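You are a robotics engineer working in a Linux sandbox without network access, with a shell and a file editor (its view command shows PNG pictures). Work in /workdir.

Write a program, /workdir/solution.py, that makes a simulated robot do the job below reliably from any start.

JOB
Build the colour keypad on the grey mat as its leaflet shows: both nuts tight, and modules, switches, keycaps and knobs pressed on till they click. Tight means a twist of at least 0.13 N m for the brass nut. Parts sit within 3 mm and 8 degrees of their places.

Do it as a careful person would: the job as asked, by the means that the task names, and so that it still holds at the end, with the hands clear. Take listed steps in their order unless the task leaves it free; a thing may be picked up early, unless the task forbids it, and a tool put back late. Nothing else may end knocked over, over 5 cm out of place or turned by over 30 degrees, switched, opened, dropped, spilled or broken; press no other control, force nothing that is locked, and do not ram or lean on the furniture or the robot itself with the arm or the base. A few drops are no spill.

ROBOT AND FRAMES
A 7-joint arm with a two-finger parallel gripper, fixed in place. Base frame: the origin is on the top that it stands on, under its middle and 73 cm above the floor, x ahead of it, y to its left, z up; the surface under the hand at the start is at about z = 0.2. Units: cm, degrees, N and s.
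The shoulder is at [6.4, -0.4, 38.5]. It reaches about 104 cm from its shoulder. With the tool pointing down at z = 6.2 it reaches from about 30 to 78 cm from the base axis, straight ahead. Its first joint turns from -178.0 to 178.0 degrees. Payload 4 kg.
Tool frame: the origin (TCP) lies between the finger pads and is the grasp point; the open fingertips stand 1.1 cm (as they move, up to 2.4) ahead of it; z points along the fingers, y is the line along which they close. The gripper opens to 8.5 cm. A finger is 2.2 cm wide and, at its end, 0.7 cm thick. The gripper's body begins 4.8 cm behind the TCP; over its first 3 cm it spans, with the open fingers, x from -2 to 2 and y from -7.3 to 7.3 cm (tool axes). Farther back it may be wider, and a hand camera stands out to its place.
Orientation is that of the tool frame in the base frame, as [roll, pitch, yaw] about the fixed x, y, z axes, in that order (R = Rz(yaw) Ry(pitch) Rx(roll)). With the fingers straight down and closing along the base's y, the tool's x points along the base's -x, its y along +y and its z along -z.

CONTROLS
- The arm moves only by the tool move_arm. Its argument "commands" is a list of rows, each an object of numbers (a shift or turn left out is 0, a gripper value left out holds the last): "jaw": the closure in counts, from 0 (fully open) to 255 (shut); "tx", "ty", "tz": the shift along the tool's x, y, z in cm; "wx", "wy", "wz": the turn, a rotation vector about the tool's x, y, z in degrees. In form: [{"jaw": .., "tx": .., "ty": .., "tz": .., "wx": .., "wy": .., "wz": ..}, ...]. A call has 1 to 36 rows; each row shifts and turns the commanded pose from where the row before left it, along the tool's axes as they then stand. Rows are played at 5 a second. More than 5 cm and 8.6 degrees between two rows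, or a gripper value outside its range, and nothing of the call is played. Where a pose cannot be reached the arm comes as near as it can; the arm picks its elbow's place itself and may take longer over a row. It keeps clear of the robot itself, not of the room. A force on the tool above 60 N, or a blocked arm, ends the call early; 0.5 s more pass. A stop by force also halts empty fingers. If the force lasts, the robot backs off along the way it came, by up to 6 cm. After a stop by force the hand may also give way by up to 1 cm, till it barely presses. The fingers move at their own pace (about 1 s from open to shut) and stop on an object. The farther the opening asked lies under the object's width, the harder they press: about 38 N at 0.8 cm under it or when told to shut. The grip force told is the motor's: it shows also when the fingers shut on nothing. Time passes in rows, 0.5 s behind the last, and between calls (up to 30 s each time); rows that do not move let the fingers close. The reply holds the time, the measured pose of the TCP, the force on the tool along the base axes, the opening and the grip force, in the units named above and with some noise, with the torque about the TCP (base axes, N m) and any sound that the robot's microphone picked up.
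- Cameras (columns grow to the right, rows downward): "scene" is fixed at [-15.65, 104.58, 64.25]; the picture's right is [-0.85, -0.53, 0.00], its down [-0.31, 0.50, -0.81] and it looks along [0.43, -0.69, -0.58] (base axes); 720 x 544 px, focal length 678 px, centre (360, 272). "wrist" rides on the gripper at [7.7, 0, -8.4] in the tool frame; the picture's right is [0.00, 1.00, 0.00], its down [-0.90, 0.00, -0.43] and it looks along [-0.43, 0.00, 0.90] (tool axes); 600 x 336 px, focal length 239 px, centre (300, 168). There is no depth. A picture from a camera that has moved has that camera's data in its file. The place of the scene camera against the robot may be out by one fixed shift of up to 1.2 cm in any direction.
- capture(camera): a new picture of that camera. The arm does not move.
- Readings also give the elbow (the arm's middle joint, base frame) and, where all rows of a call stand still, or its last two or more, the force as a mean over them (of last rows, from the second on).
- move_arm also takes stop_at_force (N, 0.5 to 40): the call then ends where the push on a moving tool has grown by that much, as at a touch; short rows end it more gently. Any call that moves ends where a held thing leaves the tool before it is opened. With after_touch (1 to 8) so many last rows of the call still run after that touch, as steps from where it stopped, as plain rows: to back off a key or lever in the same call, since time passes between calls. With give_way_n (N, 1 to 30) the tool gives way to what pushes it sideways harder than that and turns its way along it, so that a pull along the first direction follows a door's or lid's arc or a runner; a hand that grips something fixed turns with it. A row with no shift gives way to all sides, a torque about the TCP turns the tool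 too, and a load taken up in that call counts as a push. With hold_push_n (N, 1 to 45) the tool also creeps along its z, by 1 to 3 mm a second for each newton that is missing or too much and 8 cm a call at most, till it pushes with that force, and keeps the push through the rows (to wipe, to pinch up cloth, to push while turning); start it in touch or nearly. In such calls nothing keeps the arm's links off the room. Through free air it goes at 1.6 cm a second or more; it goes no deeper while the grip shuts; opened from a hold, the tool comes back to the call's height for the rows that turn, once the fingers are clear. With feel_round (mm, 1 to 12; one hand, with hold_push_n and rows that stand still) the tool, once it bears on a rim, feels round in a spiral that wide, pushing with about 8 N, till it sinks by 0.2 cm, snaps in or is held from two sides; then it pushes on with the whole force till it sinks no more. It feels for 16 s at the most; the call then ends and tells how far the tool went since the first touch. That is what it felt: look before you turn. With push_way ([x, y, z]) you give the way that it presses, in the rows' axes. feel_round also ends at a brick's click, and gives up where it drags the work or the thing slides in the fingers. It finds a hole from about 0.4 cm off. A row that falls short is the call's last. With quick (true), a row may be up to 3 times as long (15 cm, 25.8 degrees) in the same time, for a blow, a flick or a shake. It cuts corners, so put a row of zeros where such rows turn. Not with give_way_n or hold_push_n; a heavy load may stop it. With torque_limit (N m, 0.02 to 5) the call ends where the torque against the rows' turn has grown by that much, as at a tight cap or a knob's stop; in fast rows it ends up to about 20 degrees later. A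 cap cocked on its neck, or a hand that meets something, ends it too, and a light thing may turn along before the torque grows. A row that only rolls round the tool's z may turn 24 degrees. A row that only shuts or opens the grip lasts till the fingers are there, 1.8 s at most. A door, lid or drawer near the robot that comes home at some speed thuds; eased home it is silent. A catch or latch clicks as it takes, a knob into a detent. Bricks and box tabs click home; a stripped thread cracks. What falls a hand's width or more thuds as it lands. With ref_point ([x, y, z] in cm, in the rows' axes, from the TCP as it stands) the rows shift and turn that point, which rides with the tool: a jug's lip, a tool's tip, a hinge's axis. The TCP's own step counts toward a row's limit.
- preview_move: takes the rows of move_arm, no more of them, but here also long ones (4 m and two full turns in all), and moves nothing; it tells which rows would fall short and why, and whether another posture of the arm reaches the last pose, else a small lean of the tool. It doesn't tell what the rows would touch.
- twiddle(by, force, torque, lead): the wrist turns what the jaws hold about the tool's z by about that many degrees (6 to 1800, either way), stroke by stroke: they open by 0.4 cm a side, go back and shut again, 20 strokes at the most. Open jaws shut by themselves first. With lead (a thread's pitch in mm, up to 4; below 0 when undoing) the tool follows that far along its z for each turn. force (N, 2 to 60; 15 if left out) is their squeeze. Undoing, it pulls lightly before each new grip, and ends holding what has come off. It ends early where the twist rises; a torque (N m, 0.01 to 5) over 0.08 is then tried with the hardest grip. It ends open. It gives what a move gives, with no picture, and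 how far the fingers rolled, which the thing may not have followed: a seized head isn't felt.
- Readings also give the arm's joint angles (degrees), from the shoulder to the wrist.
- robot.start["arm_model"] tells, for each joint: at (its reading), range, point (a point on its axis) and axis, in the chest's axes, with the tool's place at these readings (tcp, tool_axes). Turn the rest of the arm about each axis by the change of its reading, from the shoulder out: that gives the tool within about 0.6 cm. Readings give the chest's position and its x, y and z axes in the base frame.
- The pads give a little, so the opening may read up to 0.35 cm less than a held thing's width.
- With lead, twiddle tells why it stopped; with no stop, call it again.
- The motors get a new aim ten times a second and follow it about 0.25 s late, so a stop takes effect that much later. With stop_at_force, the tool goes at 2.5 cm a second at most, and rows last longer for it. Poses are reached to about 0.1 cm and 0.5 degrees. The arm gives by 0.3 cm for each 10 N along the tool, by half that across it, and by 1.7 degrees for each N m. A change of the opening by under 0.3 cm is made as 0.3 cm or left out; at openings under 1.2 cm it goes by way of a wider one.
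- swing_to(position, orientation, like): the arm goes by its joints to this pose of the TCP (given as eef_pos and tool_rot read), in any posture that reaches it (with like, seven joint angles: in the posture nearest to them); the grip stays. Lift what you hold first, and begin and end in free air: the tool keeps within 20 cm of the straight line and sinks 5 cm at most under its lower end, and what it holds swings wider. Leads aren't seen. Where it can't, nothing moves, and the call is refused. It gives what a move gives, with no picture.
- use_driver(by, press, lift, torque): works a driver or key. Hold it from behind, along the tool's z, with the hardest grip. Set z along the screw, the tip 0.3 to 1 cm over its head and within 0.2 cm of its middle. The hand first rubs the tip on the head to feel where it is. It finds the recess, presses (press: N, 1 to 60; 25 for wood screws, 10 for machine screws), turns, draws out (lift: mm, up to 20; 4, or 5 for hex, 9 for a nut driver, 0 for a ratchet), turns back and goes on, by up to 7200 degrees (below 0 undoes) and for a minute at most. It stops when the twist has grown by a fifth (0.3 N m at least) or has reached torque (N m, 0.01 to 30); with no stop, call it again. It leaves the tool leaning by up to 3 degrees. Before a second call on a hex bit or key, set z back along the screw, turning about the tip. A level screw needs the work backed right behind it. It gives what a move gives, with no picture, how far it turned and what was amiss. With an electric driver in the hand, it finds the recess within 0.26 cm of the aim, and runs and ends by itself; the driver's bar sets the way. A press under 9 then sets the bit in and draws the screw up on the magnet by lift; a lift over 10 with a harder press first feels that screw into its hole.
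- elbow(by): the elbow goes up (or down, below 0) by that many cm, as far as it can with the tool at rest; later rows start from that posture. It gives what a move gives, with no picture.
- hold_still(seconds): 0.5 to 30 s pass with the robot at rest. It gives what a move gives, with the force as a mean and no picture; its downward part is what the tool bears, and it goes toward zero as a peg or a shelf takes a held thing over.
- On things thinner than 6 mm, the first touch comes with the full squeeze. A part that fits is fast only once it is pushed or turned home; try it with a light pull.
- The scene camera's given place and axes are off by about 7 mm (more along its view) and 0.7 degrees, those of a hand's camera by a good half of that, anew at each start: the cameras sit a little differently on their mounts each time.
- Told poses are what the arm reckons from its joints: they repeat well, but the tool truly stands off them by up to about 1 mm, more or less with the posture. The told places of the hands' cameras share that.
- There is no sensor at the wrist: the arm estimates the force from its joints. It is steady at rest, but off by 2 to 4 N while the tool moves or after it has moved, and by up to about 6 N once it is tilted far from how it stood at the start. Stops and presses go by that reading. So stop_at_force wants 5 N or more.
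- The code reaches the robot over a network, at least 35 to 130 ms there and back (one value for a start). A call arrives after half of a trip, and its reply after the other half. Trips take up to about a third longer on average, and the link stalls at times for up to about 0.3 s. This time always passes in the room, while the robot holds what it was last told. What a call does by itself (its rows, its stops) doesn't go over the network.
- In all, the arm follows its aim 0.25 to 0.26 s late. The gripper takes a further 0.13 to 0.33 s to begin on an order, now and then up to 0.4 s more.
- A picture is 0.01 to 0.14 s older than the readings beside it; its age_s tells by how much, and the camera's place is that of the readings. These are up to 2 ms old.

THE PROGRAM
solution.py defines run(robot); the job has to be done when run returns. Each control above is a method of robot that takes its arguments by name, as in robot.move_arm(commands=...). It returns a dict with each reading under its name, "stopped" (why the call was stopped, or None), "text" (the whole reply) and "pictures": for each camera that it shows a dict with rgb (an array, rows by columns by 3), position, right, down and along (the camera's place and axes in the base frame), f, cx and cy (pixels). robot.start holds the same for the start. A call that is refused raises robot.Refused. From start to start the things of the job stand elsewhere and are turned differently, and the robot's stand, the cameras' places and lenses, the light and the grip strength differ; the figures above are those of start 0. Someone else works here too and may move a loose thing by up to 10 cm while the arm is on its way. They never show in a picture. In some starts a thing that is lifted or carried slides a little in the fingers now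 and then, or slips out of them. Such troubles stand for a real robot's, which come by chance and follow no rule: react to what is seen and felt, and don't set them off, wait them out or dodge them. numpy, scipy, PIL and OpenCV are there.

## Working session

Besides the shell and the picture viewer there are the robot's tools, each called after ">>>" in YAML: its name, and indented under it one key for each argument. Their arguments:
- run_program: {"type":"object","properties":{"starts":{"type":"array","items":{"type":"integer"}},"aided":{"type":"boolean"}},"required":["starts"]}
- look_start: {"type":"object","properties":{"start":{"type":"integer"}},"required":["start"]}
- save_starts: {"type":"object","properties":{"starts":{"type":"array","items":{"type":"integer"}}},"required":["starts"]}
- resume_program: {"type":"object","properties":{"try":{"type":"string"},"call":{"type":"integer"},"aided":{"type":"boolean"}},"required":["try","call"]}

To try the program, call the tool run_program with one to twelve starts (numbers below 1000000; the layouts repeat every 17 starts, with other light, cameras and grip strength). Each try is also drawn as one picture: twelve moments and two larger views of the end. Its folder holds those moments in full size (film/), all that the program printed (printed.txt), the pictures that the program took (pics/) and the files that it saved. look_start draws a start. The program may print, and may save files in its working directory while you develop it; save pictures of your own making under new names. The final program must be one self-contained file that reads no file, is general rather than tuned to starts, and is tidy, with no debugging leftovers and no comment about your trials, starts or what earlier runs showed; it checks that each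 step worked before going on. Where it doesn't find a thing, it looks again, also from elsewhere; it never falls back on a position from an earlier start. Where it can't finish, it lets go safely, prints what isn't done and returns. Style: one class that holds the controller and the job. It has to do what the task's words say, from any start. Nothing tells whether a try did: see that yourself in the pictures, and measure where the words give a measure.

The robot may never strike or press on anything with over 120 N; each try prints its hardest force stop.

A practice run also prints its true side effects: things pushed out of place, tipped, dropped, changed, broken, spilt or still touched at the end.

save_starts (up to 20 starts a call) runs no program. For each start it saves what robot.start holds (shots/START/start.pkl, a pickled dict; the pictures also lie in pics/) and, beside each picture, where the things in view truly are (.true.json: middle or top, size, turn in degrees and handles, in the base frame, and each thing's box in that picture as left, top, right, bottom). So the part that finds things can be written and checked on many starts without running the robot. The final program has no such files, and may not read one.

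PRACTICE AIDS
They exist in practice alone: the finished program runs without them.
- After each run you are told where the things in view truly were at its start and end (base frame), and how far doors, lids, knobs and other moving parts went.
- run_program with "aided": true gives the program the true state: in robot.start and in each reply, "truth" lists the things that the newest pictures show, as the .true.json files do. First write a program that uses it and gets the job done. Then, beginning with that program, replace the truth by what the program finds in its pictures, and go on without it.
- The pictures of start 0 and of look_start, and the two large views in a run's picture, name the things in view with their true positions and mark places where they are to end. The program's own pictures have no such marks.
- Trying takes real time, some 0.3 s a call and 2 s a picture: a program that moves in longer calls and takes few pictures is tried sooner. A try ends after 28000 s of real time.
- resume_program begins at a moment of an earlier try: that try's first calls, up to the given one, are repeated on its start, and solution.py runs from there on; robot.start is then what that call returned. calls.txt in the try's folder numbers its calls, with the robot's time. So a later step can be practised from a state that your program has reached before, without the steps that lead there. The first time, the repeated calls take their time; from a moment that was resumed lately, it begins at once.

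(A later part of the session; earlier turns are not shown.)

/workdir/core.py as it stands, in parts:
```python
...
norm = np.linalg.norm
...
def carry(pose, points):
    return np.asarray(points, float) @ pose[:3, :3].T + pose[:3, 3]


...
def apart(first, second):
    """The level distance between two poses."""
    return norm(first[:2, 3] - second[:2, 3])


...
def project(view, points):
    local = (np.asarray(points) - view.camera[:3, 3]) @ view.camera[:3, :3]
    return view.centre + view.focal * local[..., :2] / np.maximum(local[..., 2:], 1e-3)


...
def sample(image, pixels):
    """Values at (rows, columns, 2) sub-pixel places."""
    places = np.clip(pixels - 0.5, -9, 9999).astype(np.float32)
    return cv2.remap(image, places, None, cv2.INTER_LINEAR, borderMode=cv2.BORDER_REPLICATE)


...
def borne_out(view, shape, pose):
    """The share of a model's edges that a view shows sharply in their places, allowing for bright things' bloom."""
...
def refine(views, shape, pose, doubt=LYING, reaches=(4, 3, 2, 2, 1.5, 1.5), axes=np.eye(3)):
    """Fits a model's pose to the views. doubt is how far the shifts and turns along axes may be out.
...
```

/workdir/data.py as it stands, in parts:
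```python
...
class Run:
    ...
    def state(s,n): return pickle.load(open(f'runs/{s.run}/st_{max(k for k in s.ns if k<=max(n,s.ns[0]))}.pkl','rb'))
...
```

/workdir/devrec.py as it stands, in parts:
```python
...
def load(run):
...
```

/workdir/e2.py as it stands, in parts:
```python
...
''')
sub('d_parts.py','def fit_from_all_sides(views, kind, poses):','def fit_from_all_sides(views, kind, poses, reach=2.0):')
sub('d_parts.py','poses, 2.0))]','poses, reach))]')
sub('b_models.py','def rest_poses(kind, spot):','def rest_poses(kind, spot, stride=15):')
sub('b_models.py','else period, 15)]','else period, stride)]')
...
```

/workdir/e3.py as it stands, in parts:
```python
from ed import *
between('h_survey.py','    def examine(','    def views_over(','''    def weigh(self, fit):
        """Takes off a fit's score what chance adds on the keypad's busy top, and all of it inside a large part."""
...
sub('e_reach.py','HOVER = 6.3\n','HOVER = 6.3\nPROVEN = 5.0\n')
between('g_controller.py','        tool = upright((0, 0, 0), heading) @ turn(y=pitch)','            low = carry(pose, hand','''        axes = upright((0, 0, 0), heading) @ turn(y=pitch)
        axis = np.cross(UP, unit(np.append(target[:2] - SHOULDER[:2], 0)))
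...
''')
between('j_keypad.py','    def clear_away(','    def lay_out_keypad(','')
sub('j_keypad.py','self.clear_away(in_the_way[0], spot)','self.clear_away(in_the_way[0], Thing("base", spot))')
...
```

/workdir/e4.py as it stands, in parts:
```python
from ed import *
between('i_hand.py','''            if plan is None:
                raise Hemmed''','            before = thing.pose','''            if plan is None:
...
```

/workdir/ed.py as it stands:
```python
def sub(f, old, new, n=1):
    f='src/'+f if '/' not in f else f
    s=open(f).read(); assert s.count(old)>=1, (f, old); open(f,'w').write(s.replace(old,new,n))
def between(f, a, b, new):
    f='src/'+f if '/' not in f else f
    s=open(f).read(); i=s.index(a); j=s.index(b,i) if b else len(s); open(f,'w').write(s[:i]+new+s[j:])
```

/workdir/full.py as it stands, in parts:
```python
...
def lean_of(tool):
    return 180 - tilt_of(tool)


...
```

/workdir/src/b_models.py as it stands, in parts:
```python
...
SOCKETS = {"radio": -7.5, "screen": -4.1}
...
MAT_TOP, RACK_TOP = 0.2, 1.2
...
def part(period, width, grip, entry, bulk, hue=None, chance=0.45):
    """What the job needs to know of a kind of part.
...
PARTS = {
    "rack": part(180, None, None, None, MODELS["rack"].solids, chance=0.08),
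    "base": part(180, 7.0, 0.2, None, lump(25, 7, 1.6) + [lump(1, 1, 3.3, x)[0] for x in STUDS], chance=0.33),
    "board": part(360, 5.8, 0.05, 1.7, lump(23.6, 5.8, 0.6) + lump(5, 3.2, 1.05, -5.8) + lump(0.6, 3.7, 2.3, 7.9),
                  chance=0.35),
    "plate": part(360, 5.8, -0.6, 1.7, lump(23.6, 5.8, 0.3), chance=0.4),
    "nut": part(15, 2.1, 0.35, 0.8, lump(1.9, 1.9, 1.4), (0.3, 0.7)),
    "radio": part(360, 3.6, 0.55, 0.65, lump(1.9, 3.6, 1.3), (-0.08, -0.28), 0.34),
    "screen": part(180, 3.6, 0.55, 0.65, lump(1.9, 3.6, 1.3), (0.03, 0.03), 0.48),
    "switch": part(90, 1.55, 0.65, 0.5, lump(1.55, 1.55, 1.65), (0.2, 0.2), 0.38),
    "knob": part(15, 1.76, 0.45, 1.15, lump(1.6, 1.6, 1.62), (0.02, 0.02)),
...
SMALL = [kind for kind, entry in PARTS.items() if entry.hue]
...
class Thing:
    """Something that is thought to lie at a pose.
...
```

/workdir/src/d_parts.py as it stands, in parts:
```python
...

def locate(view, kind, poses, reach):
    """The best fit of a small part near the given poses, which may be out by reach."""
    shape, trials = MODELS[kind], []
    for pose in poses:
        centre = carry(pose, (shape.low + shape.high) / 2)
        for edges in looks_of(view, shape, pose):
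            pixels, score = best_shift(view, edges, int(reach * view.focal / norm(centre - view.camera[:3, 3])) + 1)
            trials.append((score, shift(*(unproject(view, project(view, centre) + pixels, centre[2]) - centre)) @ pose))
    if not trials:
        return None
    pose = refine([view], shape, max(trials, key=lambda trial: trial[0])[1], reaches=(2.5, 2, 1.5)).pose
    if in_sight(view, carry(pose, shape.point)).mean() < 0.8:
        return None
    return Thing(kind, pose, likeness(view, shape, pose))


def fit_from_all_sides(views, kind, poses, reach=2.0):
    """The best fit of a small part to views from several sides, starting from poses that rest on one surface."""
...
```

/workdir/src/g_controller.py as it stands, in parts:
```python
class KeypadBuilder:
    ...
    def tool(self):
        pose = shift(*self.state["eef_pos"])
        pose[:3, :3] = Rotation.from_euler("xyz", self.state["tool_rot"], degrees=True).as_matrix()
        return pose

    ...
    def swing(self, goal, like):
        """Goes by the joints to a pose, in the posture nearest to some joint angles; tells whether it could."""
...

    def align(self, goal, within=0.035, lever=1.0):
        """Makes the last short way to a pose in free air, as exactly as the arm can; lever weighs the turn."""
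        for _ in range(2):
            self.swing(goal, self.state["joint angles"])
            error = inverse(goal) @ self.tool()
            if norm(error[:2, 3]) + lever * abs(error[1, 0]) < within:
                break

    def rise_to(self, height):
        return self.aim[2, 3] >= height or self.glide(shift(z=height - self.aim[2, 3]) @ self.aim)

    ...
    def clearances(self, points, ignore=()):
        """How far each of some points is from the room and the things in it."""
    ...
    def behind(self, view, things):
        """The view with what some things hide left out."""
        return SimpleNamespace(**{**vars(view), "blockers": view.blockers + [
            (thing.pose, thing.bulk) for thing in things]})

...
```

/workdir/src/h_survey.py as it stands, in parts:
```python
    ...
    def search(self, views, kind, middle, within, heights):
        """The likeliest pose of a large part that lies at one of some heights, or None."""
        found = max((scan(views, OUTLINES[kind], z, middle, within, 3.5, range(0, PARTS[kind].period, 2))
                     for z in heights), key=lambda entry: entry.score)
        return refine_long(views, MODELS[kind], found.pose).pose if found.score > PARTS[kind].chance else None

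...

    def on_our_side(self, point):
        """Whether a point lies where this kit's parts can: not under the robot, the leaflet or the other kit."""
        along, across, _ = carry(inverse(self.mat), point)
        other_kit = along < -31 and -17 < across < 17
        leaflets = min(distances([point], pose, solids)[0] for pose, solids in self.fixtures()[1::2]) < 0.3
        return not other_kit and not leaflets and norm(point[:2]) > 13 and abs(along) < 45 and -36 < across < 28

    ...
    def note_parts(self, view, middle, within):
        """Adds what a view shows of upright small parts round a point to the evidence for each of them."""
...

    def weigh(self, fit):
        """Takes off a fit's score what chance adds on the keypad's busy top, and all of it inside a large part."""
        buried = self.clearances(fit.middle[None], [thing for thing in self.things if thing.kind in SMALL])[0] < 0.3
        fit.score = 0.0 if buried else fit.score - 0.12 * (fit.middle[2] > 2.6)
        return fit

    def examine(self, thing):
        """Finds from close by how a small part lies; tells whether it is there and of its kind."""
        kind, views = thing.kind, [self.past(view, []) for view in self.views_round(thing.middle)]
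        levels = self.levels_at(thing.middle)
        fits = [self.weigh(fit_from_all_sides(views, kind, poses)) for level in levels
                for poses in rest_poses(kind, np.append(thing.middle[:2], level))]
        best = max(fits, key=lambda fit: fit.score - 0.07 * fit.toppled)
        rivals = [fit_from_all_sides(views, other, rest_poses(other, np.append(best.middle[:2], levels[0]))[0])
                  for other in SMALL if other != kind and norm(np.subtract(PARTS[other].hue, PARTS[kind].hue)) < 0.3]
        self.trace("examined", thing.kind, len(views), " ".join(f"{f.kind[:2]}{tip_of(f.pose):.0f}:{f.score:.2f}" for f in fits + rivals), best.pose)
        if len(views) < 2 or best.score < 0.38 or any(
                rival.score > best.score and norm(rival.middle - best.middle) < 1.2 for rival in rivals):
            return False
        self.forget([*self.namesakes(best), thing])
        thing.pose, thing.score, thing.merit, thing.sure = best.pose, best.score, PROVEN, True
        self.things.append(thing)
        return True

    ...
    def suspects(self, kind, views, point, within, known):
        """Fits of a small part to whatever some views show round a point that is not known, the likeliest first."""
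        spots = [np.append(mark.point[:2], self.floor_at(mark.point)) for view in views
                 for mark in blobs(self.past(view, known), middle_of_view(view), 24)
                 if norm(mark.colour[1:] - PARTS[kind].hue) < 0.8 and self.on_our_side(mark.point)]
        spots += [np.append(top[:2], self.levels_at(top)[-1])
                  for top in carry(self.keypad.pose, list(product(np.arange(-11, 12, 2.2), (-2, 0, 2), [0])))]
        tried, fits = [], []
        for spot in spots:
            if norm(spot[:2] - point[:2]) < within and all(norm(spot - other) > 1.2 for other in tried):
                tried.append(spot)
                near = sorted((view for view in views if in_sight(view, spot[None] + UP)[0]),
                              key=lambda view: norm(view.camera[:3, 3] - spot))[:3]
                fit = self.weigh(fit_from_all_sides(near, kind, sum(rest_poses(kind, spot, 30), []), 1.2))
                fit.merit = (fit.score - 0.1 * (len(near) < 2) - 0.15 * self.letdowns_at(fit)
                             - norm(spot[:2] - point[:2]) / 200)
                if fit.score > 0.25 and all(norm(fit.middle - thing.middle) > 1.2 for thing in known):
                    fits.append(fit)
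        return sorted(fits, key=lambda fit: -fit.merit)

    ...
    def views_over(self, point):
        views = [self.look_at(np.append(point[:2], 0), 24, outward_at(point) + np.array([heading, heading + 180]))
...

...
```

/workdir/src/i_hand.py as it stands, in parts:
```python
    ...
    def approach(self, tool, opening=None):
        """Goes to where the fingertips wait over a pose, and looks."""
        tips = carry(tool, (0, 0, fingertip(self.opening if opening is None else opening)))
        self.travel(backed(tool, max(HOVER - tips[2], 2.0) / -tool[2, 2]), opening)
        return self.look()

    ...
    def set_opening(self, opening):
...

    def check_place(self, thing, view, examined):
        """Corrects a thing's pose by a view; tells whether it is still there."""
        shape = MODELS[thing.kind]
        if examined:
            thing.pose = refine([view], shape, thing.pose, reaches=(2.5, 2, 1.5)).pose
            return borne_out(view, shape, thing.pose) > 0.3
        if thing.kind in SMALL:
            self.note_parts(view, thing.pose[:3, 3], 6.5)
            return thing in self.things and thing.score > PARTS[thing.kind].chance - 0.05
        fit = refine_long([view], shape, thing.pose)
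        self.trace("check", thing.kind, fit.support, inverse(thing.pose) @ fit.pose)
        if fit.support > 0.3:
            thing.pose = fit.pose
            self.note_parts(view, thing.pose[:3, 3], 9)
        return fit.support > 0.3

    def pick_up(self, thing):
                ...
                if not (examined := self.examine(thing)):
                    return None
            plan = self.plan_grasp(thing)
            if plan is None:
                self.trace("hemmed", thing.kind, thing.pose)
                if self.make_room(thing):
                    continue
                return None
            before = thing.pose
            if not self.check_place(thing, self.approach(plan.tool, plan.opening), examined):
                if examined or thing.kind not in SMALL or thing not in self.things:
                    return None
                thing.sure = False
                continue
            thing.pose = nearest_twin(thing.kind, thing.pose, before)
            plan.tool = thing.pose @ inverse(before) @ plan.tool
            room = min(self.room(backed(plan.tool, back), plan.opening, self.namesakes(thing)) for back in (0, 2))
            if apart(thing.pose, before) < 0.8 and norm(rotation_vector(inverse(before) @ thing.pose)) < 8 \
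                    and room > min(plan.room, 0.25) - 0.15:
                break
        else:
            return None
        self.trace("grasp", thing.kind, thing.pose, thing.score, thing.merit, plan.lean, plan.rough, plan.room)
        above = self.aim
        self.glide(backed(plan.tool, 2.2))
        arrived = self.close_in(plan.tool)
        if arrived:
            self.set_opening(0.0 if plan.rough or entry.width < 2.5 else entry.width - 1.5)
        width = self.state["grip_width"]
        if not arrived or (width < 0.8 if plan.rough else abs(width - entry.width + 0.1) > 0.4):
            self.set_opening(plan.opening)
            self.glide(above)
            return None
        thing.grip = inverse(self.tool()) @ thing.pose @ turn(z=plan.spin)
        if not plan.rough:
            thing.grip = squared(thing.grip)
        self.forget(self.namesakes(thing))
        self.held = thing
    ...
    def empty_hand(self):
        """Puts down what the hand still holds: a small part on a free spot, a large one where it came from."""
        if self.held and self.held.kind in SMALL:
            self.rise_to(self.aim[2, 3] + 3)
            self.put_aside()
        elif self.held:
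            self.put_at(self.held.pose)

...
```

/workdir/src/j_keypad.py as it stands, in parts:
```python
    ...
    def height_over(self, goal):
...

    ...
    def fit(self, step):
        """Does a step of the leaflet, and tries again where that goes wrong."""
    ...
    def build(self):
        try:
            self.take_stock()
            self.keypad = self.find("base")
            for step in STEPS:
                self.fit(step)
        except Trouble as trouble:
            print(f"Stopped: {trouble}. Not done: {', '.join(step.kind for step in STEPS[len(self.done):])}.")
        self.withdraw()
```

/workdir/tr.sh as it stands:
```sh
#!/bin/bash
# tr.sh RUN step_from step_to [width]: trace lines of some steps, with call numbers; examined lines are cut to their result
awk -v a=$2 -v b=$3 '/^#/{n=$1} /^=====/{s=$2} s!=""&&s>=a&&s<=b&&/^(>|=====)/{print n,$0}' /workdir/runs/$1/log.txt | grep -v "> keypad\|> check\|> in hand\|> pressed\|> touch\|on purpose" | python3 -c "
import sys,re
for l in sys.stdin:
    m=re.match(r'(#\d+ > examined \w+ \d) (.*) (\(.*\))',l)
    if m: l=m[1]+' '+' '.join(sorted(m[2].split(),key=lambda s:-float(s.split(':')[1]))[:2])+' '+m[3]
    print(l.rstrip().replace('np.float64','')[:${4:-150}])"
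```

```bash
cd /workdir; cat > e5.py <<'EOF'
from ed import *
between('h_survey.py','    def weigh(','    def examine(','''    def weigh(self, fit, views):
        """Takes off a fit's score what chance adds on the keypad's busy top; voids it where it cannot be right."""
        buried = self.clearances(fit.middle[None], [thing for thing in self.things if thing.kind in SMALL])[0] < 0.3
        if buried or not fit.score or norm(hue_at(views, fit.middle) - PARTS[fit.kind].hue) > 0.4:
            fit.score = 0.0
        fit.score -= 0.12 * (fit.middle[2] > 2.6)
        return fit

''')
sub('h_survey.py','self.weigh(fit_from_all_sides(views, kind, poses))','self.weigh(fit_from_all_sides(views, kind, poses), views)')
sub('h_survey.py','30), []), 1.2))','30), []), 1.2), near)')
sub('d_parts.py','def locate(','''def hue_at(views, point):
    """The hue that some views show round a point."""
    points = point + 0.5 * np.array(list(product((-1, 0, 1), repeat=3)))
    return np.median([np.median(sample(view.image, project(view, points)[None])[0, :, 1:], axis=0)
                      for view in views], axis=0)


def locate(''')
sub('h_survey.py','    def on_our_side(','''    def look_under_the_parts(self):
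        """Looks at the rack and round it, which the board and the plate hid till they were taken off."""
        middle = carry(self.mat, (0, 4, 0))
        views = self.views_over(middle)
        pose = self.search([self.behind(view, [self.keypad]) for view in views], "rack", middle[:2], 8, [MAT_TOP])
        if pose is not None:
            self.things = [thing for thing in self.things if thing.kind != "rack"] + [Thing("rack", pose, sure=True)]
        for view in views:
            self.note_parts(view, middle, 14)

    def on_our_side(''')
sub('j_keypad.py','''                self.fit(step)
''','''                self.fit(step)
                if step.kind == "plate":
                    self.look_under_the_parts()
''')
sub('g_controller.py','    def align(','''    def settle(self, goal):
        """Goes by the joints to a pose close by, which ends any doubt about where the arm is commanded to be."""
        if not self.swing(goal, self.state["joint angles"]):
            self.aim = self.tool()

    def align(''')
sub('g_controller.py','''            self.swing(goal, self.state["joint angles"])
            error''','''            self.settle(goal)
            error''')
sub('i_hand.py','''/ -tool[2, 2]), opening)
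''','''/ -tool[2, 2]), opening, 0)
        self.settle(self.aim)
''')
sub('i_hand.py','''            self.note_parts(view, thing.pose[:3, 3], 6.5)
            return thing in self.things and thing.score > PARTS[thing.kind].chance - 0.05''','''            before = thing.pose
            self.note_parts(view, thing.pose[:3, 3], 6.5)
            return thing in self.things and thing.score > 0.52 and apart(thing.pose, before) < 0.7''')
sub('i_hand.py','''            thing.pose = refine([view], shape, thing.pose, reaches=(2.5, 2, 1.5)).pose
            return borne_out(view, shape, thing.pose) > 0.3''','''            pose = refine([view], shape, thing.pose, reaches=(2.5, 2, 1.5)).pose
            thing.pose = pose if apart(pose, thing.pose) < 0.3 else thing.pose
            return borne_out(view, shape, thing.pose) > 0.3''')
sub('i_hand.py','''        if arrived:
            self.set_opening(''','''        if arrived:
            if abs(self.height_over(plan.tool)) > 0.06 and lean_of(plan.tool) < 1:
                self.settle(plan.tool)
            self.set_opening(''')
sub('i_hand.py','''        if not arrived or (width < 0.8 if plan.rough else abs(width - entry.width + 0.1) > 0.4):''','''        square = abs(width - entry.width + 0.1) < 0.4 and (entry.width != 3.6 or self.height_over(plan.tool) < 0.2)
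        if not arrived or not (width > 0.8 if plan.rough else square):''')
sub('i_hand.py','''            self.rise_to(self.aim[2, 3] + 3)
''','''            self.rise_to(self.aim[2, 3] + 3)
            self.settle(self.aim)
''')
sub('b_models.py','"radio": part(360, 3.6, 0.55','"radio": part(360, 3.6, 0.52')
sub('b_models.py','"screen": part(180, 3.6, 0.55','"screen": part(180, 3.6, 0.52')
sub('b_models.py','"switch": part(90, 1.55, 0.65','"switch": part(90, 1.55, 0.68')
sub('i_hand.py','entry.width != 3.6','thing.kind not in SOCKETS')
EOF
python3 e5.py; ./build.sh; python3 -c "import full"; cat runs/026_*/log.txt | awk '/> grasp/{k=$3;c=0} /^#/{c++; if(k&&c==3){for(i=1;i<=NF;i++) if($i=="w") print k,$(i+1); k=""}}' | sort | uniq -c | awk '{a[$2]=a[$2]" "$3"x"$1} END{for(k in a) print k,a[k]}'; grep -h "> grasp\|move1 " runs/026_start34/log.txt | head -0; python3 - <<'EOF'
from devrec import load
L=load('runs/026_start48')
print([ (i,L[i][2]['text'][-200:]) for i in (134,)])
EOF
```

```text
switch  1.55x7 1.57x34 1.58x1 1.59x3 1.6x3 1.65x1
screen  3.47x1 3.59x1 3.6x7 3.61x2
purple  1.79x2 1.8x2 1.81x2 1.85x1
nut  2.04x1 2.05x2 2.07x2 2.08x4 2.09x7
board  5.79x1 5.8x4 5.81x1
base  6.98x1 6.99x1 7.0x1
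red  1.79x2 1.8x5 1.81x2
yellow  1.79x3 1.8x9 1.81x1
white  1.79x2 1.8x8 1.81x1
radio  2.12x1 2.99x1 3.59x1 3.6x5 3.61x2 3.64x1
plate  5.79x1 5.8x4 5.81x1
knob  1.76x10 1.77x2 1.8x4 1.81x2
green  1.79x2 1.8x4 1.81x1 1.84x1
blue  1.79x4 1.8x5 1.81x1
[(134, 'pper_force: 36.0\njoint angles: [73.6, 52.2, -0.5, 96.0, 0.3, 31.9, 16.1]\nelbow: [15.91, 31.69, 64.3]\nchest position: [0.01, 0.03, 38.47]\nchest axes: [[1.0, 0.0, 0.0], [0.0, 1.0, 0.0], [0.0, 0.0, 1.0]]')]
```

```bash
cd /workdir; python3 - <<'EOF'
import re,collections
for s in (34,39,47,48):
    T=collections.Counter(); last=0; cap=0
    for l in open(f'runs/026_start{s}/log.txt'):
        m=re.match(r'#\d+ ([a-z]+).* r(\d+)$',l)
        if 'capture' in l: cap=1
        if m: T[m[1]+('+cap' if cap else '')]+=int(m[2])-last; last=int(m[2]); cap=0
    print(s,last,dict(T))
EOF
```

```text
34 1411 {'move': 458, 'move+cap': 377, 'swin': 30, 'twid': 546}
39 1376 {'move': 499, 'move+cap': 337, 'swin+cap': 5, 'swin': 36, 'twid': 499}
47 1200 {'swin': 38, 'move': 505, 'swin+cap': 2, 'move+cap': 273, 'twid': 382}
48 1275 {'move': 556, 'move+cap': 335, 'swin': 38, 'twid': 346}
```

>>> run_program:
  starts: [52,37,40,42,43,44,45,46]
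  aided: true

```text
start 52: the program ran to its end; ended at 1206 s after 525 calls; force stops 0; side effects: none; picture: runs/027_start52/film.png
truly, at the start (base frame, cm): keypad base middle [21.1, -47.0, 1.9], turned -90.0 degrees; keypad board middle [34.7, -52.6, 2.4], turned -87.0 degrees; switch plate middle [41.4, -47.0, 1.4], turned -90.0 degrees; brass nut middle [26.9, -26.0, 0.9], turned -35.0 degrees; brass nut middle [30.5, -32.1, 0.9], turned 99.0 degrees; radio module middle [40.4, -26.0, 0.9], turned 146.0 degrees; screen module middle [34.9, -22.1, 0.9], turned -37.0 degrees; key switch middle [25.5, -31.7, 1.1], turned 2.0 degrees; key switch middle [27.6, -36.8, 1.1], turned -152.0 degrees; key switch middle [35.5, -35.1, 1.1], turned 33.0 degrees; key switch middle [42.3, -19.6, 1.1], turned 126.0 degrees; key switch middle [42.0, -31.3, 1.1], turned 5.0 degrees; key switch middle [14.6, -38.9, 1.0], turned 177.0 degrees; red keycap middle [42.9, -69.8, 0.8], turned 175.0 degrees; green keycap middle [32.4, -68.6, 0.8], turned -147.0 degrees; blue keycap middle [42.9, -63.2, 0.8], turned -59.0 degrees
truly, at the end (base frame, cm): keypad base middle [21.1, -47.0, 1.9], turned -90.0 degrees; keypad board middle [21.1, -47.1, 2.9], turned -89.0 degrees; switch plate middle [21.1, -47.1, 2.5], turned -89.0 degrees; brass nut middle [21.1, -57.8, 3.4], turned -113.0 degrees; brass nut middle [21.1, -36.2, 3.4], turned 0.0 degrees; radio module middle [21.0, -39.6, 2.9], turned -89.0 degrees; screen module middle [21.1, -43.0, 2.9], turned -89.0 degrees; key switch middle [22.7, -51.9, 3.1], turned 0.0 degrees; key switch middle [22.7, -49.1, 3.1], turned -180.0 degrees; key switch middle [19.6, -51.9, 3.1], turned 91.0 degrees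; key switch middle [19.6, -46.3, 3.1], turned 0.0 degrees; key switch middle [19.6, -49.1, 3.1], turned -180.0 degrees; red keycap middle [22.7, -46.3, 4.1], turned -179.0 degrees; green keycap middle [22.7, -49.1, 4.1], turned -179.0 degrees; blue keycap middle [22.7, -51.9, 4.1], turned -90.0 degrees; yellow keycap middle [19.6, -46.3, 4.1], turned 1.0 degrees
done 21 slips []

start 37: the program ran to its end; ended at 1351 s after 615 calls; force stops 0; side effects: none; picture: runs/027_start37/film.png
truly, at the start (base frame, cm): keypad base middle [10.0, 44.3, 1.8], turned 24.0 degrees; keypad board middle [27.1, 43.0, 2.4], turned -90.0 degrees; switch plate middle [35.4, 42.3, 1.4], turned -91.0 degrees; brass nut middle [27.4, 59.6, 0.9], turned 82.0 degrees; brass nut middle [34.1, 68.6, 0.9], turned 135.0 degrees; radio module middle [21.7, 61.4, 0.9], turned -2.0 degrees; screen module middle [19.1, 68.2, 0.9], turned -40.0 degrees; key switch middle [12.5, 66.7, 1.1], turned 66.0 degrees; key switch middle [21.7, 55.4, 1.1], turned -173.0 degrees; key switch middle [40.2, 63.9, 1.1], turned 165.0 degrees; key switch middle [9.7, 70.8, 1.0], turned 61.0 degrees; key switch middle [12.2, 57.8, 1.1], turned 139.0 degrees; key switch middle [17.8, 61.3, 1.1], turned 104.0 degrees; red keycap middle [40.7, 15.4, 0.8], turned 150.0 degrees; green keycap middle [14.6, 32.5, 0.8], turned -26.0 degrees; blue keycap middle [21.7, 20.9, 0.8], turned -118.0 degrees
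truly, at the end (base frame, cm): keypad base middle [14.6, 42.6, 1.9], turned 90.0 degrees; keypad board middle [14.5, 42.6, 2.9], turned -89.0 degrees; switch plate middle [14.5, 42.6, 2.5], turned -89.0 degrees; brass nut middle [14.5, 53.4, 3.4], turned 64.0 degrees; brass nut middle [14.6, 31.8, 3.4], turned 108.0 degrees; radio module middle [14.4, 50.1, 2.9], turned -89.0 degrees; screen module middle [14.5, 46.7, 2.9], turned -89.0 degrees; key switch middle [16.1, 43.4, 3.1], turned 91.0 degrees; key switch middle [13.0, 43.4, 3.1], turned -179.0 degrees; key switch middle [13.0, 40.6, 3.1], turned -179.0 degrees; key switch middle [13.0, 37.8, 3.1], turned 90.0 degrees; key switch middle [16.1, 40.6, 3.1], turned -179.0 degrees; key switch middle [16.1, 37.8, 3.1], turned 90.0 degrees; red keycap middle [16.1, 43.4, 4.1], turned -179.0 degrees; green keycap middle [16.1, 40.6, 4.1], turned 1.0 degrees; blue keycap middle [16.1, 37.8, 4.1], turned -89.0 degrees
done 21 slips []

start 40: the program ran to its end; ended at 1229 s after 515 calls; force stops 0; side effects: none; picture: runs/027_start40/film.png
truly, at the start (base frame, cm): keypad base middle [45.5, 19.0, 1.9], turned 19.0 degrees; keypad board middle [56.0, 9.8, 2.4], turned -133.0 degrees; switch plate middle [59.7, 1.1, 1.4], turned -135.0 degrees; brass nut middle [71.5, 29.1, 0.8], turned -10.0 degrees; brass nut middle [61.3, 30.8, 0.9], turned -161.0 degrees; radio module middle [64.5, 24.7, 0.9], turned -171.0 degrees; screen module middle [60.3, 36.1, 0.9], turned 151.0 degrees; key switch middle [58.4, 28.0, 1.1], turned 42.0 degrees; key switch middle [55.3, 31.8, 1.1], turned 23.0 degrees; key switch middle [68.4, 13.0, 1.1], turned -150.0 degrees; key switch middle [80.3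, 17.4, 1.1], turned 28.0 degrees; key switch middle [77.2, 19.4, 1.1], turned -122.0 degrees; key switch middle [75.6, 14.0, 1.1], turned 41.0 degrees; red keycap middle [34.3, -2.7, 0.8], turned -30.0 degrees; green keycap middle [45.1, -4.1, 0.8], turned 19.0 degrees; blue keycap middle [30.5, -4.8, 0.8], turned 170.0 degrees
truly, at the end (base frame, cm): keypad base middle [45.6, 17.9, 1.9], turned 45.0 degrees; keypad board middle [45.7, 18.0, 2.9], turned -135.0 degrees; switch plate middle [45.7, 17.9, 2.5], turned -135.0 degrees; brass nut middle [53.3, 25.6, 3.4], turned 111.0 degrees; brass nut middle [38.0, 10.3, 3.4], turned 180.0 degrees; radio module middle [51.0, 23.2, 2.9], turned -134.0 degrees; screen module middle [48.6, 20.8, 2.9], turned -135.0 degrees; key switch middle [41.2, 15.6, 3.1], turned 44.0 degrees; key switch middle [45.3, 15.4, 3.1], turned 45.0 degrees; key switch middle [47.3, 17.4, 3.1], turned -135.0 degrees; key switch middle [43.2, 17.6, 3.1], turned 46.0 degrees; key switch middle [45.1, 19.6, 3.1], turned -135.0 degrees; key switch middle [43.4, 13.5, 3.1], turned 45.0 degrees; red keycap middle [47.3, 17.4, 4.1], turned 45.0 degrees; green keycap middle [45.3, 15.4, 4.1], turned 45.0 degrees; blue keycap middle [43.4, 13.5, 4.1], turned -135.0 degrees
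done 21 slips ['switch']

start 42: the program ran to its end; ended at 1310 s after 528 calls; force stops 0; side effects: none; picture: runs/027_start42/film.png
truly, at the start (base frame, cm): keypad base middle [17.4, -42.2, 1.9], turned 132.0 degrees; keypad board middle [11.1, -49.9, 2.4], turned 137.0 degrees; switch plate middle [7.3, -58.9, 1.4], turned 137.0 degrees; brass nut middle [23.0, -62.4, 0.9], turned 137.0 degrees; brass nut middle [36.2, -53.6, 0.9], turned -14.0 degrees; radio module middle [32.3, -64.3, 0.9], turned 79.0 degrees; screen module middle [26.9, -55.4, 0.9], turned 146.0 degrees; key switch middle [18.4, -72.8, 1.1], turned -156.0 degrees; key switch middle [18.0, -68.5, 1.1], turned 41.0 degrees; key switch middle [29.4, -60.6, 1.1], turned -93.0 degrees; key switch middle [24.6, -66.8, 1.1], turned 13.0 degrees; key switch middle [29.1, -68.5, 1.1], turned 169.0 degrees; key switch middle [24.9, -74.2, 1.1], turned 83.0 degrees; red keycap middle [-4.1, -23.9, 0.6], turned 120.0 degrees; green keycap middle [-8.5, -40.6, 0.8], turned 63.0 degrees; blue keycap middle [1.2, -38.9, 0.8], turned -41.0 degrees
truly, at the end (base frame, cm): keypad base middle [17.4, -42.2, 1.9], turned 132.0 degrees; keypad board middle [17.4, -42.2, 2.9], turned 132.0 degrees; switch plate middle [17.4, -42.2, 2.5], turned 132.0 degrees; brass nut middle [24.6, -50.3, 3.4], turned 111.0 degrees; brass nut middle [10.2, -34.2, 3.4], turned -41.0 degrees; radio module middle [22.4, -47.8, 2.9], turned 132.0 degrees; screen module middle [20.1, -45.2, 2.9], turned 132.0 degrees; key switch middle [16.7, -43.9, 3.1], turned -48.0 degrees; key switch middle [19.0, -41.8, 3.1], turned -139.0 degrees; red keycap middle [16.7, -43.9, 4.1], turned -138.0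 degrees; green keycap middle [14.9, -41.8, 4.1], turned 132.0 degrees; blue keycap middle [13.0, -39.7, 4.1], turned 42.0 degrees; yellow keycap middle [19.0, -41.8, 4.1], turned -138.0 degrees; white keycap middle [17.2, -39.7, 4.1], turned 41.0 degrees; purple keycap middle [15.3, -37.6, 4.1], turned 131.0 degrees; black knob middle [11.0, -37.4, 3.8], turned 171.0 degrees
done 21 slips []

start 43: the program ran to its end; ended at 3592 s after 1691 calls; force stops 0; side effects: none; picture: runs/027_start43/film.png
truly, at the start (base frame, cm): keypad base middle [23.1, 41.8, 1.9], turned -88.0 degrees; keypad board middle [33.7, 45.1, 2.4], turned -89.0 degrees; switch plate middle [41.4, 43.0, 1.4], turned -90.0 degrees; brass nut middle [38.5, 68.3, 0.9], turned -30.0 degrees; brass nut middle [21.2, 59.2, 0.9], turned -96.0 degrees; radio module middle [21.4, 64.7, 0.9], turned 85.0 degrees; screen module middle [33.6, 65.5, 0.9], turned -30.0 degrees; key switch middle [25.9, 59.3, 1.1], turned -45.0 degrees; key switch middle [44.9, 69.2, 1.1], turned -173.0 degrees; key switch middle [38.3, 61.2, 1.1], turned 135.0 degrees; key switch middle [14.8, 46.5, 1.0], turned 178.0 degrees; key switch middle [44.4, 62.6, 1.1], turned -127.0 degrees; key switch middle [25.9, 66.0, 1.1], turned -110.0 degrees; red keycap middle [41.9, 22.7, 0.8], turned -37.0 degrees; green keycap middle [28.1, 25.2, 0.8], turned 54.0 degrees; blue keycap middle [14.9, 37.6, 0.8], turned -158.0 degrees
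truly, at the end (base frame, cm): keypad base middle [22.1, 41.3, 1.9], turned -89.0 degrees; keypad board middle [22.2, 41.2, 3.0], turned -89.0 degrees; switch plate middle [22.2, 41.2, 2.6], turned -89.0 degrees; brass nut middle [22.3, 30.5, 3.4], turned 69.0 degrees; brass nut middle [22.0, 52.1, 3.4], turned 174.0 degrees; radio module middle [22.0, 48.7, 3.0], turned -89.0 degrees; screen module middle [22.1, 45.3, 3.0], turned -89.0 degrees; key switch middle [23.8, 36.4, 3.1], turned -89.0 degrees; key switch middle [23.7, 42.0, 3.1], turned -179.0 degrees; key switch middle [23.7, 39.2, 3.1], turned 1.0 degrees; key switch middle [20.6, 42.0, 3.1], turned -89.0 degrees; red keycap middle [23.7, 42.1, 4.2], turned 1.0 degrees; green keycap middle [23.7, 39.2, 4.1], turned 91.0 degrees; blue keycap middle [23.7, 36.5, 4.2], turned -179.0 degrees; yellow keycap middle [20.6, 42.0, 4.1], turned -89.0 degrees; white keycap middle [20.6, 39.2, 4.1], turned -179.0 degrees
SKIP 4 nut the nut was not found
done 21 slips ['nut', 'nut', 'switch']

start 44: the program ran to its end; ended at 1222 s after 538 calls; force stops 0; side effects: none; picture: runs/027_start44/film.png
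truly, at the start (base frame, cm): keypad base middle [21.1, 43.0, 1.9], turned -90.0 degrees; keypad board middle [39.3, 18.1, 1.4], turned 102.0 degrees; switch plate middle [41.4, 43.0, 1.4], turned -90.0 degrees; brass nut middle [32.5, 44.7, 0.9], turned 122.0 degrees; brass nut middle [14.8, 65.6, 0.8], turned 50.0 degrees; radio module middle [20.2, 61.6, 0.9], turned 24.0 degrees; screen module middle [25.1, 61.4, 0.9], turned -26.0 degrees; key switch middle [35.4, 64.0, 1.1], turned 174.0 degrees; key switch middle [32.8, 59.4, 1.1], turned 64.0 degrees; key switch middle [21.5, 66.6, 1.1], turned 111.0 degrees; key switch middle [28.2, 68.2, 1.1], turned -37.0 degrees; key switch middle [38.3, 68.1, 1.1], turned -11.0 degrees; key switch middle [37.3, 57.7, 1.1], turned 79.0 degrees; red keycap middle [19.9, 16.8, 0.8], turned -136.0 degrees; green keycap middle [27.0, 47.6, 0.8], turned 93.0 degrees; blue keycap middle [33.1, 54.3, 0.8], turned 113.0 degrees
truly, at the end (base frame, cm): keypad base middle [21.1, 43.0, 1.9], turned -90.0 degrees; keypad board middle [21.0, 43.0, 2.9], turned -90.0 degrees; switch plate middle [21.0, 43.0, 2.5], turned -90.0 degrees; brass nut middle [21.0, 53.8, 3.4], turned 124.0 degrees; brass nut middle [21.1, 32.2, 3.4], turned 15.0 degrees; radio module middle [21.0, 50.5, 2.9], turned -90.0 degrees; screen module middle [21.0, 47.1, 2.9], turned -90.0 degrees; key switch middle [22.6, 38.2, 3.1], turned -180.0 degrees; key switch middle [22.5, 43.8, 3.1], turned 90.0 degrees; key switch middle [19.5, 38.2, 3.1], turned 90.0 degrees; key switch middle [19.4, 43.8, 3.1], turned 0.0 degrees; key switch middle [19.5, 41.0, 3.1], turned 0.0 degrees; key switch middle [22.6, 41.0, 3.1], turned 90.0 degrees; red keycap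 middle [22.5, 43.8, 4.1], turned -90.0 degrees; green keycap middle [22.6, 41.0, 4.1], turned -179.0 degrees; blue keycap middle [22.6, 38.2, 4.1], turned -180.0 degrees
done 21 slips ['plate', 'blue']

start 45: the program ran to its end; ended at 1203 s after 519 calls; force stops 0; side effects: none; picture: runs/027_start45/film.png
truly, at the start (base frame, cm): keypad base middle [33.6, -14.8, 1.8], turned 39.0 degrees; keypad board middle [33.0, -32.1, 2.4], turned 180.0 degrees; switch plate middle [33.0, -41.4, 1.4], turned 180.0 degrees; brass nut middle [50.3, -14.7, 0.8], turned 51.0 degrees; brass nut middle [54.1, -35.6, 0.9], turned -7.0 degrees; radio module middle [57.8, -14.9, 0.9], turned -56.0 degrees; screen module middle [59.0, -33.0, 0.9], turned 59.0 degrees; key switch middle [52.3, -40.3, 1.1], turned -42.0 degrees; key switch middle [54.1, -31.7, 1.1], turned 42.0 degrees; key switch middle [47.3, -41.6, 1.1], turned 102.0 degrees; key switch middle [18.3, -33.8, 1.1], turned 14.0 degrees; key switch middle [50.0, -34.4, 1.1], turned -170.0 degrees; key switch middle [48.8, -24.2, 1.1], turned 114.0 degrees; red keycap middle [6.5, -26.9, 0.8], turned 162.0 degrees; green keycap middle [9.2, -22.1, 0.8], turned -31.0 degrees; blue keycap middle [9.2, -44.9, 0.8], turned 175.0 degrees
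truly, at the end (base frame, cm): keypad base middle [36.8, -21.6, 1.9], turned 0.0 degrees; keypad board middle [36.8, -21.6, 2.9], turned -180.0 degrees; switch plate middle [36.7, -21.6, 2.5], turned -180.0 degrees; brass nut middle [26.0, -21.7, 3.4], turned 48.0 degrees; brass nut middle [47.6, -21.5, 3.4], turned 1.0 degrees; radio module middle [44.3, -21.6, 2.9], turned -179.0 degrees; screen module middle [40.9, -21.6, 2.9], turned -179.0 degrees; key switch middle [34.7, -20.1, 3.1], turned 0.0 degrees; key switch middle [34.7, -23.2, 3.1], turned 90.0 degrees; key switch middle [31.9, -20.1, 3.1], turned 180.0 degrees; key switch middle [37.5, -20.1, 3.1], turned 90.0 degrees; key switch middle [31.9, -23.2, 3.1], turned -89.0 degrees; key switch middle [37.5, -23.2, 3.1], turned -180.0 degrees; red keycap middle [37.5, -23.2, 4.1], turned -90.0 degrees; green keycap middle [34.7, -23.2, 4.1], turned 90.0 degrees; blue keycap middle [31.9, -23.2, 4.1], turned -90.0 degrees
done 21 slips []

start 46: the program ran to its end; ended at 1246 s after 517 calls; force stops 0; side effects: none; picture: runs/027_start46/film.png
truly, at the start (base frame, cm): keypad base middle [21.5, 37.1, 1.9], turned -92.0 degrees; keypad board middle [30.6, 39.3, 2.4], turned 89.0 degrees; switch plate middle [41.4, 38.0, 1.4], turned -90.0 degrees; brass nut middle [26.0, 59.4, 0.9], turned -117.0 degrees; brass nut middle [14.6, 40.8, 0.8], turned 4.0 degrees; radio module middle [21.7, 55.0, 0.9], turned 3.0 degrees; screen module middle [31.8, 59.9, 0.9], turned -96.0 degrees; key switch middle [41.5, 58.3, 1.1], turned 20.0 degrees; key switch middle [31.5, 54.8, 1.1], turned 60.0 degrees; key switch middle [43.5, 62.0, 1.1], turned -1.0 degrees; key switch middle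 [18.3, 54.1, 1.1], turned -97.0 degrees; key switch middle [18.1, 64.0, 1.1], turned 72.0 degrees; key switch middle [39.1, 62.6, 1.1], turned 135.0 degrees; red keycap middle [29.4, 15.5, 0.8], turned 111.0 degrees; green keycap middle [15.5, 11.3, 0.8], turned 49.0 degrees; blue keycap middle [42.2, 15.6, 0.8], turned -51.0 degrees
truly, at the end (base frame, cm): keypad base middle [21.6, 36.8, 1.9], turned -91.0 degrees; keypad board middle [21.6, 36.8, 2.9], turned -91.0 degrees; switch plate middle [21.6, 36.8, 2.5], turned -91.0 degrees; brass nut middle [21.9, 47.6, 3.4], turned -155.0 degrees; brass nut middle [21.4, 26.0, 3.4], turned -38.0 degrees; radio module middle [21.7, 44.3, 2.9], turned -91.0 degrees; screen module middle [21.7, 40.9, 2.9], turned -91.0 degrees; key switch middle [23.2, 37.5, 3.1], turned 89.0 degrees; key switch middle [20.1, 37.6, 3.1], turned -1.0 degrees; red keycap middle [23.2, 37.5, 4.1], turned 179.0 degrees; green keycap middle [23.1, 34.7, 4.1], turned 89.0 degrees; blue keycap middle [23.0, 31.9, 4.1], turned -1.0 degrees; yellow keycap middle [20.1, 37.6, 4.1], turned 179.0 degrees; white keycap middle [20.0, 34.8, 4.1], turned 179.0 degrees; purple keycap middle [19.9, 32.0, 4.1], turned 89.0 degrees; black knob middle [19.9, 28.9, 3.8], turned 9.0 degrees
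done 21 slips []
```

```bash
cd /workdir; for s in 52 37 40 42 44 45 46; do echo $s; ./tr.sh 027_start$s 0 21 130 | grep -v "=====\|grasp\|lowered\|laid\|set down\|turned\|spot\|examined"; done; ./tr.sh 027_start43 3 4 150 | head -70
```

```text
52
#86 > felt 0.50
#105 > felt 0.45
37
#87 > missed plate (35.40,42.26,1.20 y-90.8 t0.0) 0.00
#96 > fallen plate [(0.9), (0.9)] (35.08,42.19,1.11 y-90.6 t0.4)
#104 > missed plate (35.07,42.19,1.20 y-90.7 t0.0) 0.00
#113 > fallen plate [(0.91), (0.91)] (34.71,42.27,1.10 y-90.5 t0.4)
#121 > missed plate (34.71,42.27,1.20 y-90.4 t0.0) 0.00
#130 > fallen plate [(0.9), (0.9)] (34.39,42.28,1.09 y-90.4 t0.4)
#387 > STUCK
#390 > STUCK
#392 > TROUBLE the arm could not get where it had to
#403 > STUCK
#405 > STUCK
#407 > TROUBLE the arm could not get where it had to
#420 > STUCK
#423 > STUCK
#425 > TROUBLE the arm could not get where it had to
40
#122 > felt 0.41
#272 > TROUBLE the switch slipped out of the fingers
#281 > suspects switch 0.62@69,18 0.29@54,21
#287 > truth [([45.7, 18.0, 2.5], -135.0, 0, [2.4, 2.7]), ([58.4, 28.0, 1.1], 42.0, 0, [0.2, 1.9]), ([45.3, 15.4, 3.1], 45.0, 0, [
42
44
#58 > TROUBLE the plate slipped out of the fingers
#69 > fallen plate [(0.94), (0.94)] (41.47,43.12,1.18 y-89.9 t0.1)
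#69 > truth [([41.4, 43.1, 1.4], -90.0, 0, [1.2, 1.5])]
#363 > TROUBLE the blue slipped out of the fingers
#372 > suspects blue 0.82@33,54
#378 > truth [([32.6, 53.6, 0.8], 117.0, 0, [0.2, 1.4])]
45
46
#71 ===== 3 nut call 71
#74 > grasp nut (21.25,59.24,0.20 y-0.6 t0.0) 0.80 1.78 0 False 1.04
#86 > felt 0.25
#94 > turned 2145.00 -0.29
#95 ===== 4 nut call 95
#98 > grasp nut (38.60,68.30,0.20 y6.4 t0.0) 0.80 0.67 10 False 1.73
#102 > set down nut (34.19,59.05,0.20 y60.0 t0.0) 10.10
#109 > grasp nut (34.17,59.08,0.20 y64.0 t0.0) 0.80 1.35 0 False 1.94
#133 > turned None 0.22
#135 > TROUBLE the nut did not run down its thread
#137 > TROUBLE the nut slipped out of the fingers
#148 > suspects nut 0.48@23,31 0.48@23,31
#160 > examined nut 3 nu0:0.50 nu42:0.40 (22.72,30.55,2.70 y-7.0 t0.0)
#160 > truth [([22.6, 30.6, 3.4], 86.0, 0, [2.7, 4.1]), ([22.5, 52.2, 3.4], 172.0, 0, [2.7, 4.1])]
#170 > examined nut 3 nu0:0.53 nu47:0.38 (22.70,30.56,2.70 y-10.1 t0.0)
#174 > grasp nut (22.71,30.56,2.70 y-6.5 t0.0) 0.53 5.00 0 False 0.46
#187 > TROUBLE the nut slipped out of the fingers
#197 > suspects nut
#197 > truth [([6.1, 51.1, 3.2], 18.0, 1, [2.5, 3.9]), ([23.7, 63.6, 3.4], 116.0, 0, [2.7, 4.1])]
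#197 > search nut
#231 > examined nut 3 ye0:0.14 nu-0:0.00 (4.98,51.41,0.00 y-4.4 t0.0)
#231 > missed nut (5.68,53.37,0.00 y-0.5 t0.0) 0.74
#239 > suspects nut 0.62@6,51
#247 > examined nut 3 ye-0:0.16 nu-0:0.00 (6.29,49.74,0.00 y2.4 t0.0)
#247 > search nut
#279 > examined nut 3 ye-0:0.13 nu0:0.00 (4.94,51.45,0.00 y-6.6 t0.0)
#279 > missed nut (5.72,53.34,0.00 y-1.0 t0.0) 0.75
#295 > examined nut 3 ye-0:0.14 nu-0:0.00 (25.27,63.34,0.20 y-13.1 t0.0)
#295 > missed nut (23.65,65.05,0.20 y-7.3 t0.0) 0.00
#299 > suspects nut 0.43@24,64
#305 > examined nut 3 ye0:0.15 nu-0:0.00 (25.29,63.58,0.20 y0.7 t0.0)
#305 > search nut
#329 > suspects nut 0.33@24,65
#335 > examined nut 3 ye0:0.16 nu0:0.00 (22.67,64.25,0.20 y10.4 t0.0)
#335 > search nut
#387 > examined nut 3 ye0:0.15 nu0:0.00 (22.81,63.83,0.20 y-4.2 t0.0)
#387 > missed nut (22.67,66.17,0.20 y0.8 t0.0) 0.75
#399 > examined nut 3 ye-0:0.21 nu-0:0.00 (5.98,49.79,-0.00 y12.0 t0.0)
#399 > missed nut (6.52,50.21,0.00 y-2.7 t0.0) 0.00
#406 > suspects nut 0.67@6,51
#413 > examined nut 3 ye-0:0.15 nu-0:0.00 (6.26,49.70,0.00 y9.2 t0.0)
#413 > search nut
#439 > suspects nut 0.33@24,65
#445 > examined nut 3 ye0:0.16 nu-0:0.00 (25.31,63.31,0.20 y2.4 t0.0)
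#445 > search nut
#491 > suspects nut 0.28@22,26
#501 > examined nut 3 ye0:0.72 nu49:0.31 (22.01,26.22,0.20 y3.5 t0.0)
#501 > search nut
#579 > examined nut 3 ye0:0.14 nu-0:0.00 (23.69,62.24,0.20 y-1.7 t0.0)
#579 > missed nut (22.94,62.85,0.20 y-4.2 t0.0) 0.73
#583 > suspects nut 0.64@24,64
#591 > examined nut 3 ye0:0.16 nu0:0.00 (22.71,64.44,0.20 y-2.3 t0.0)
#591 > search nut
#615 > suspects nut 0.30@24,65
#621 > examined nut 3 ye0:0.15 nu-0:0.00 (25.42,63.35,0.20 y5.1 t0.0)
#621 > search nut
#667 > suspects nut 0.27@22,26
#677 > examined nut 3 ye-0:0.70 nu48:0.31 (22.16,26.17,0.20 y-13.5 t0.0)
#677 > search nut
#746 > suspects nut 0.34@36,39 0.30@36,47 0.37@22,26 0.32@5,50 0.32@5,50
#752 > examined nut 3 nu99:0.29 ye0:0.22 (35.95,38.29,1.47 y-0.1 t98.5)
#760 > examined nut 3 nu99:0.30 ye-0:0.26 (35.96,47.71,1.47 y-0.3 t98.5)
#772 > examined nut 3 ye-0:0.73 nu49:0.34 (22.12,26.30,0.20 y4.9 t0.0)
#779 > examined nut 3 ye-0:0.17 nu0:0.00 (4.89,51.88,-0.00 y7.7 t0.0)
#779 > TROUBLE the nut was not found
```

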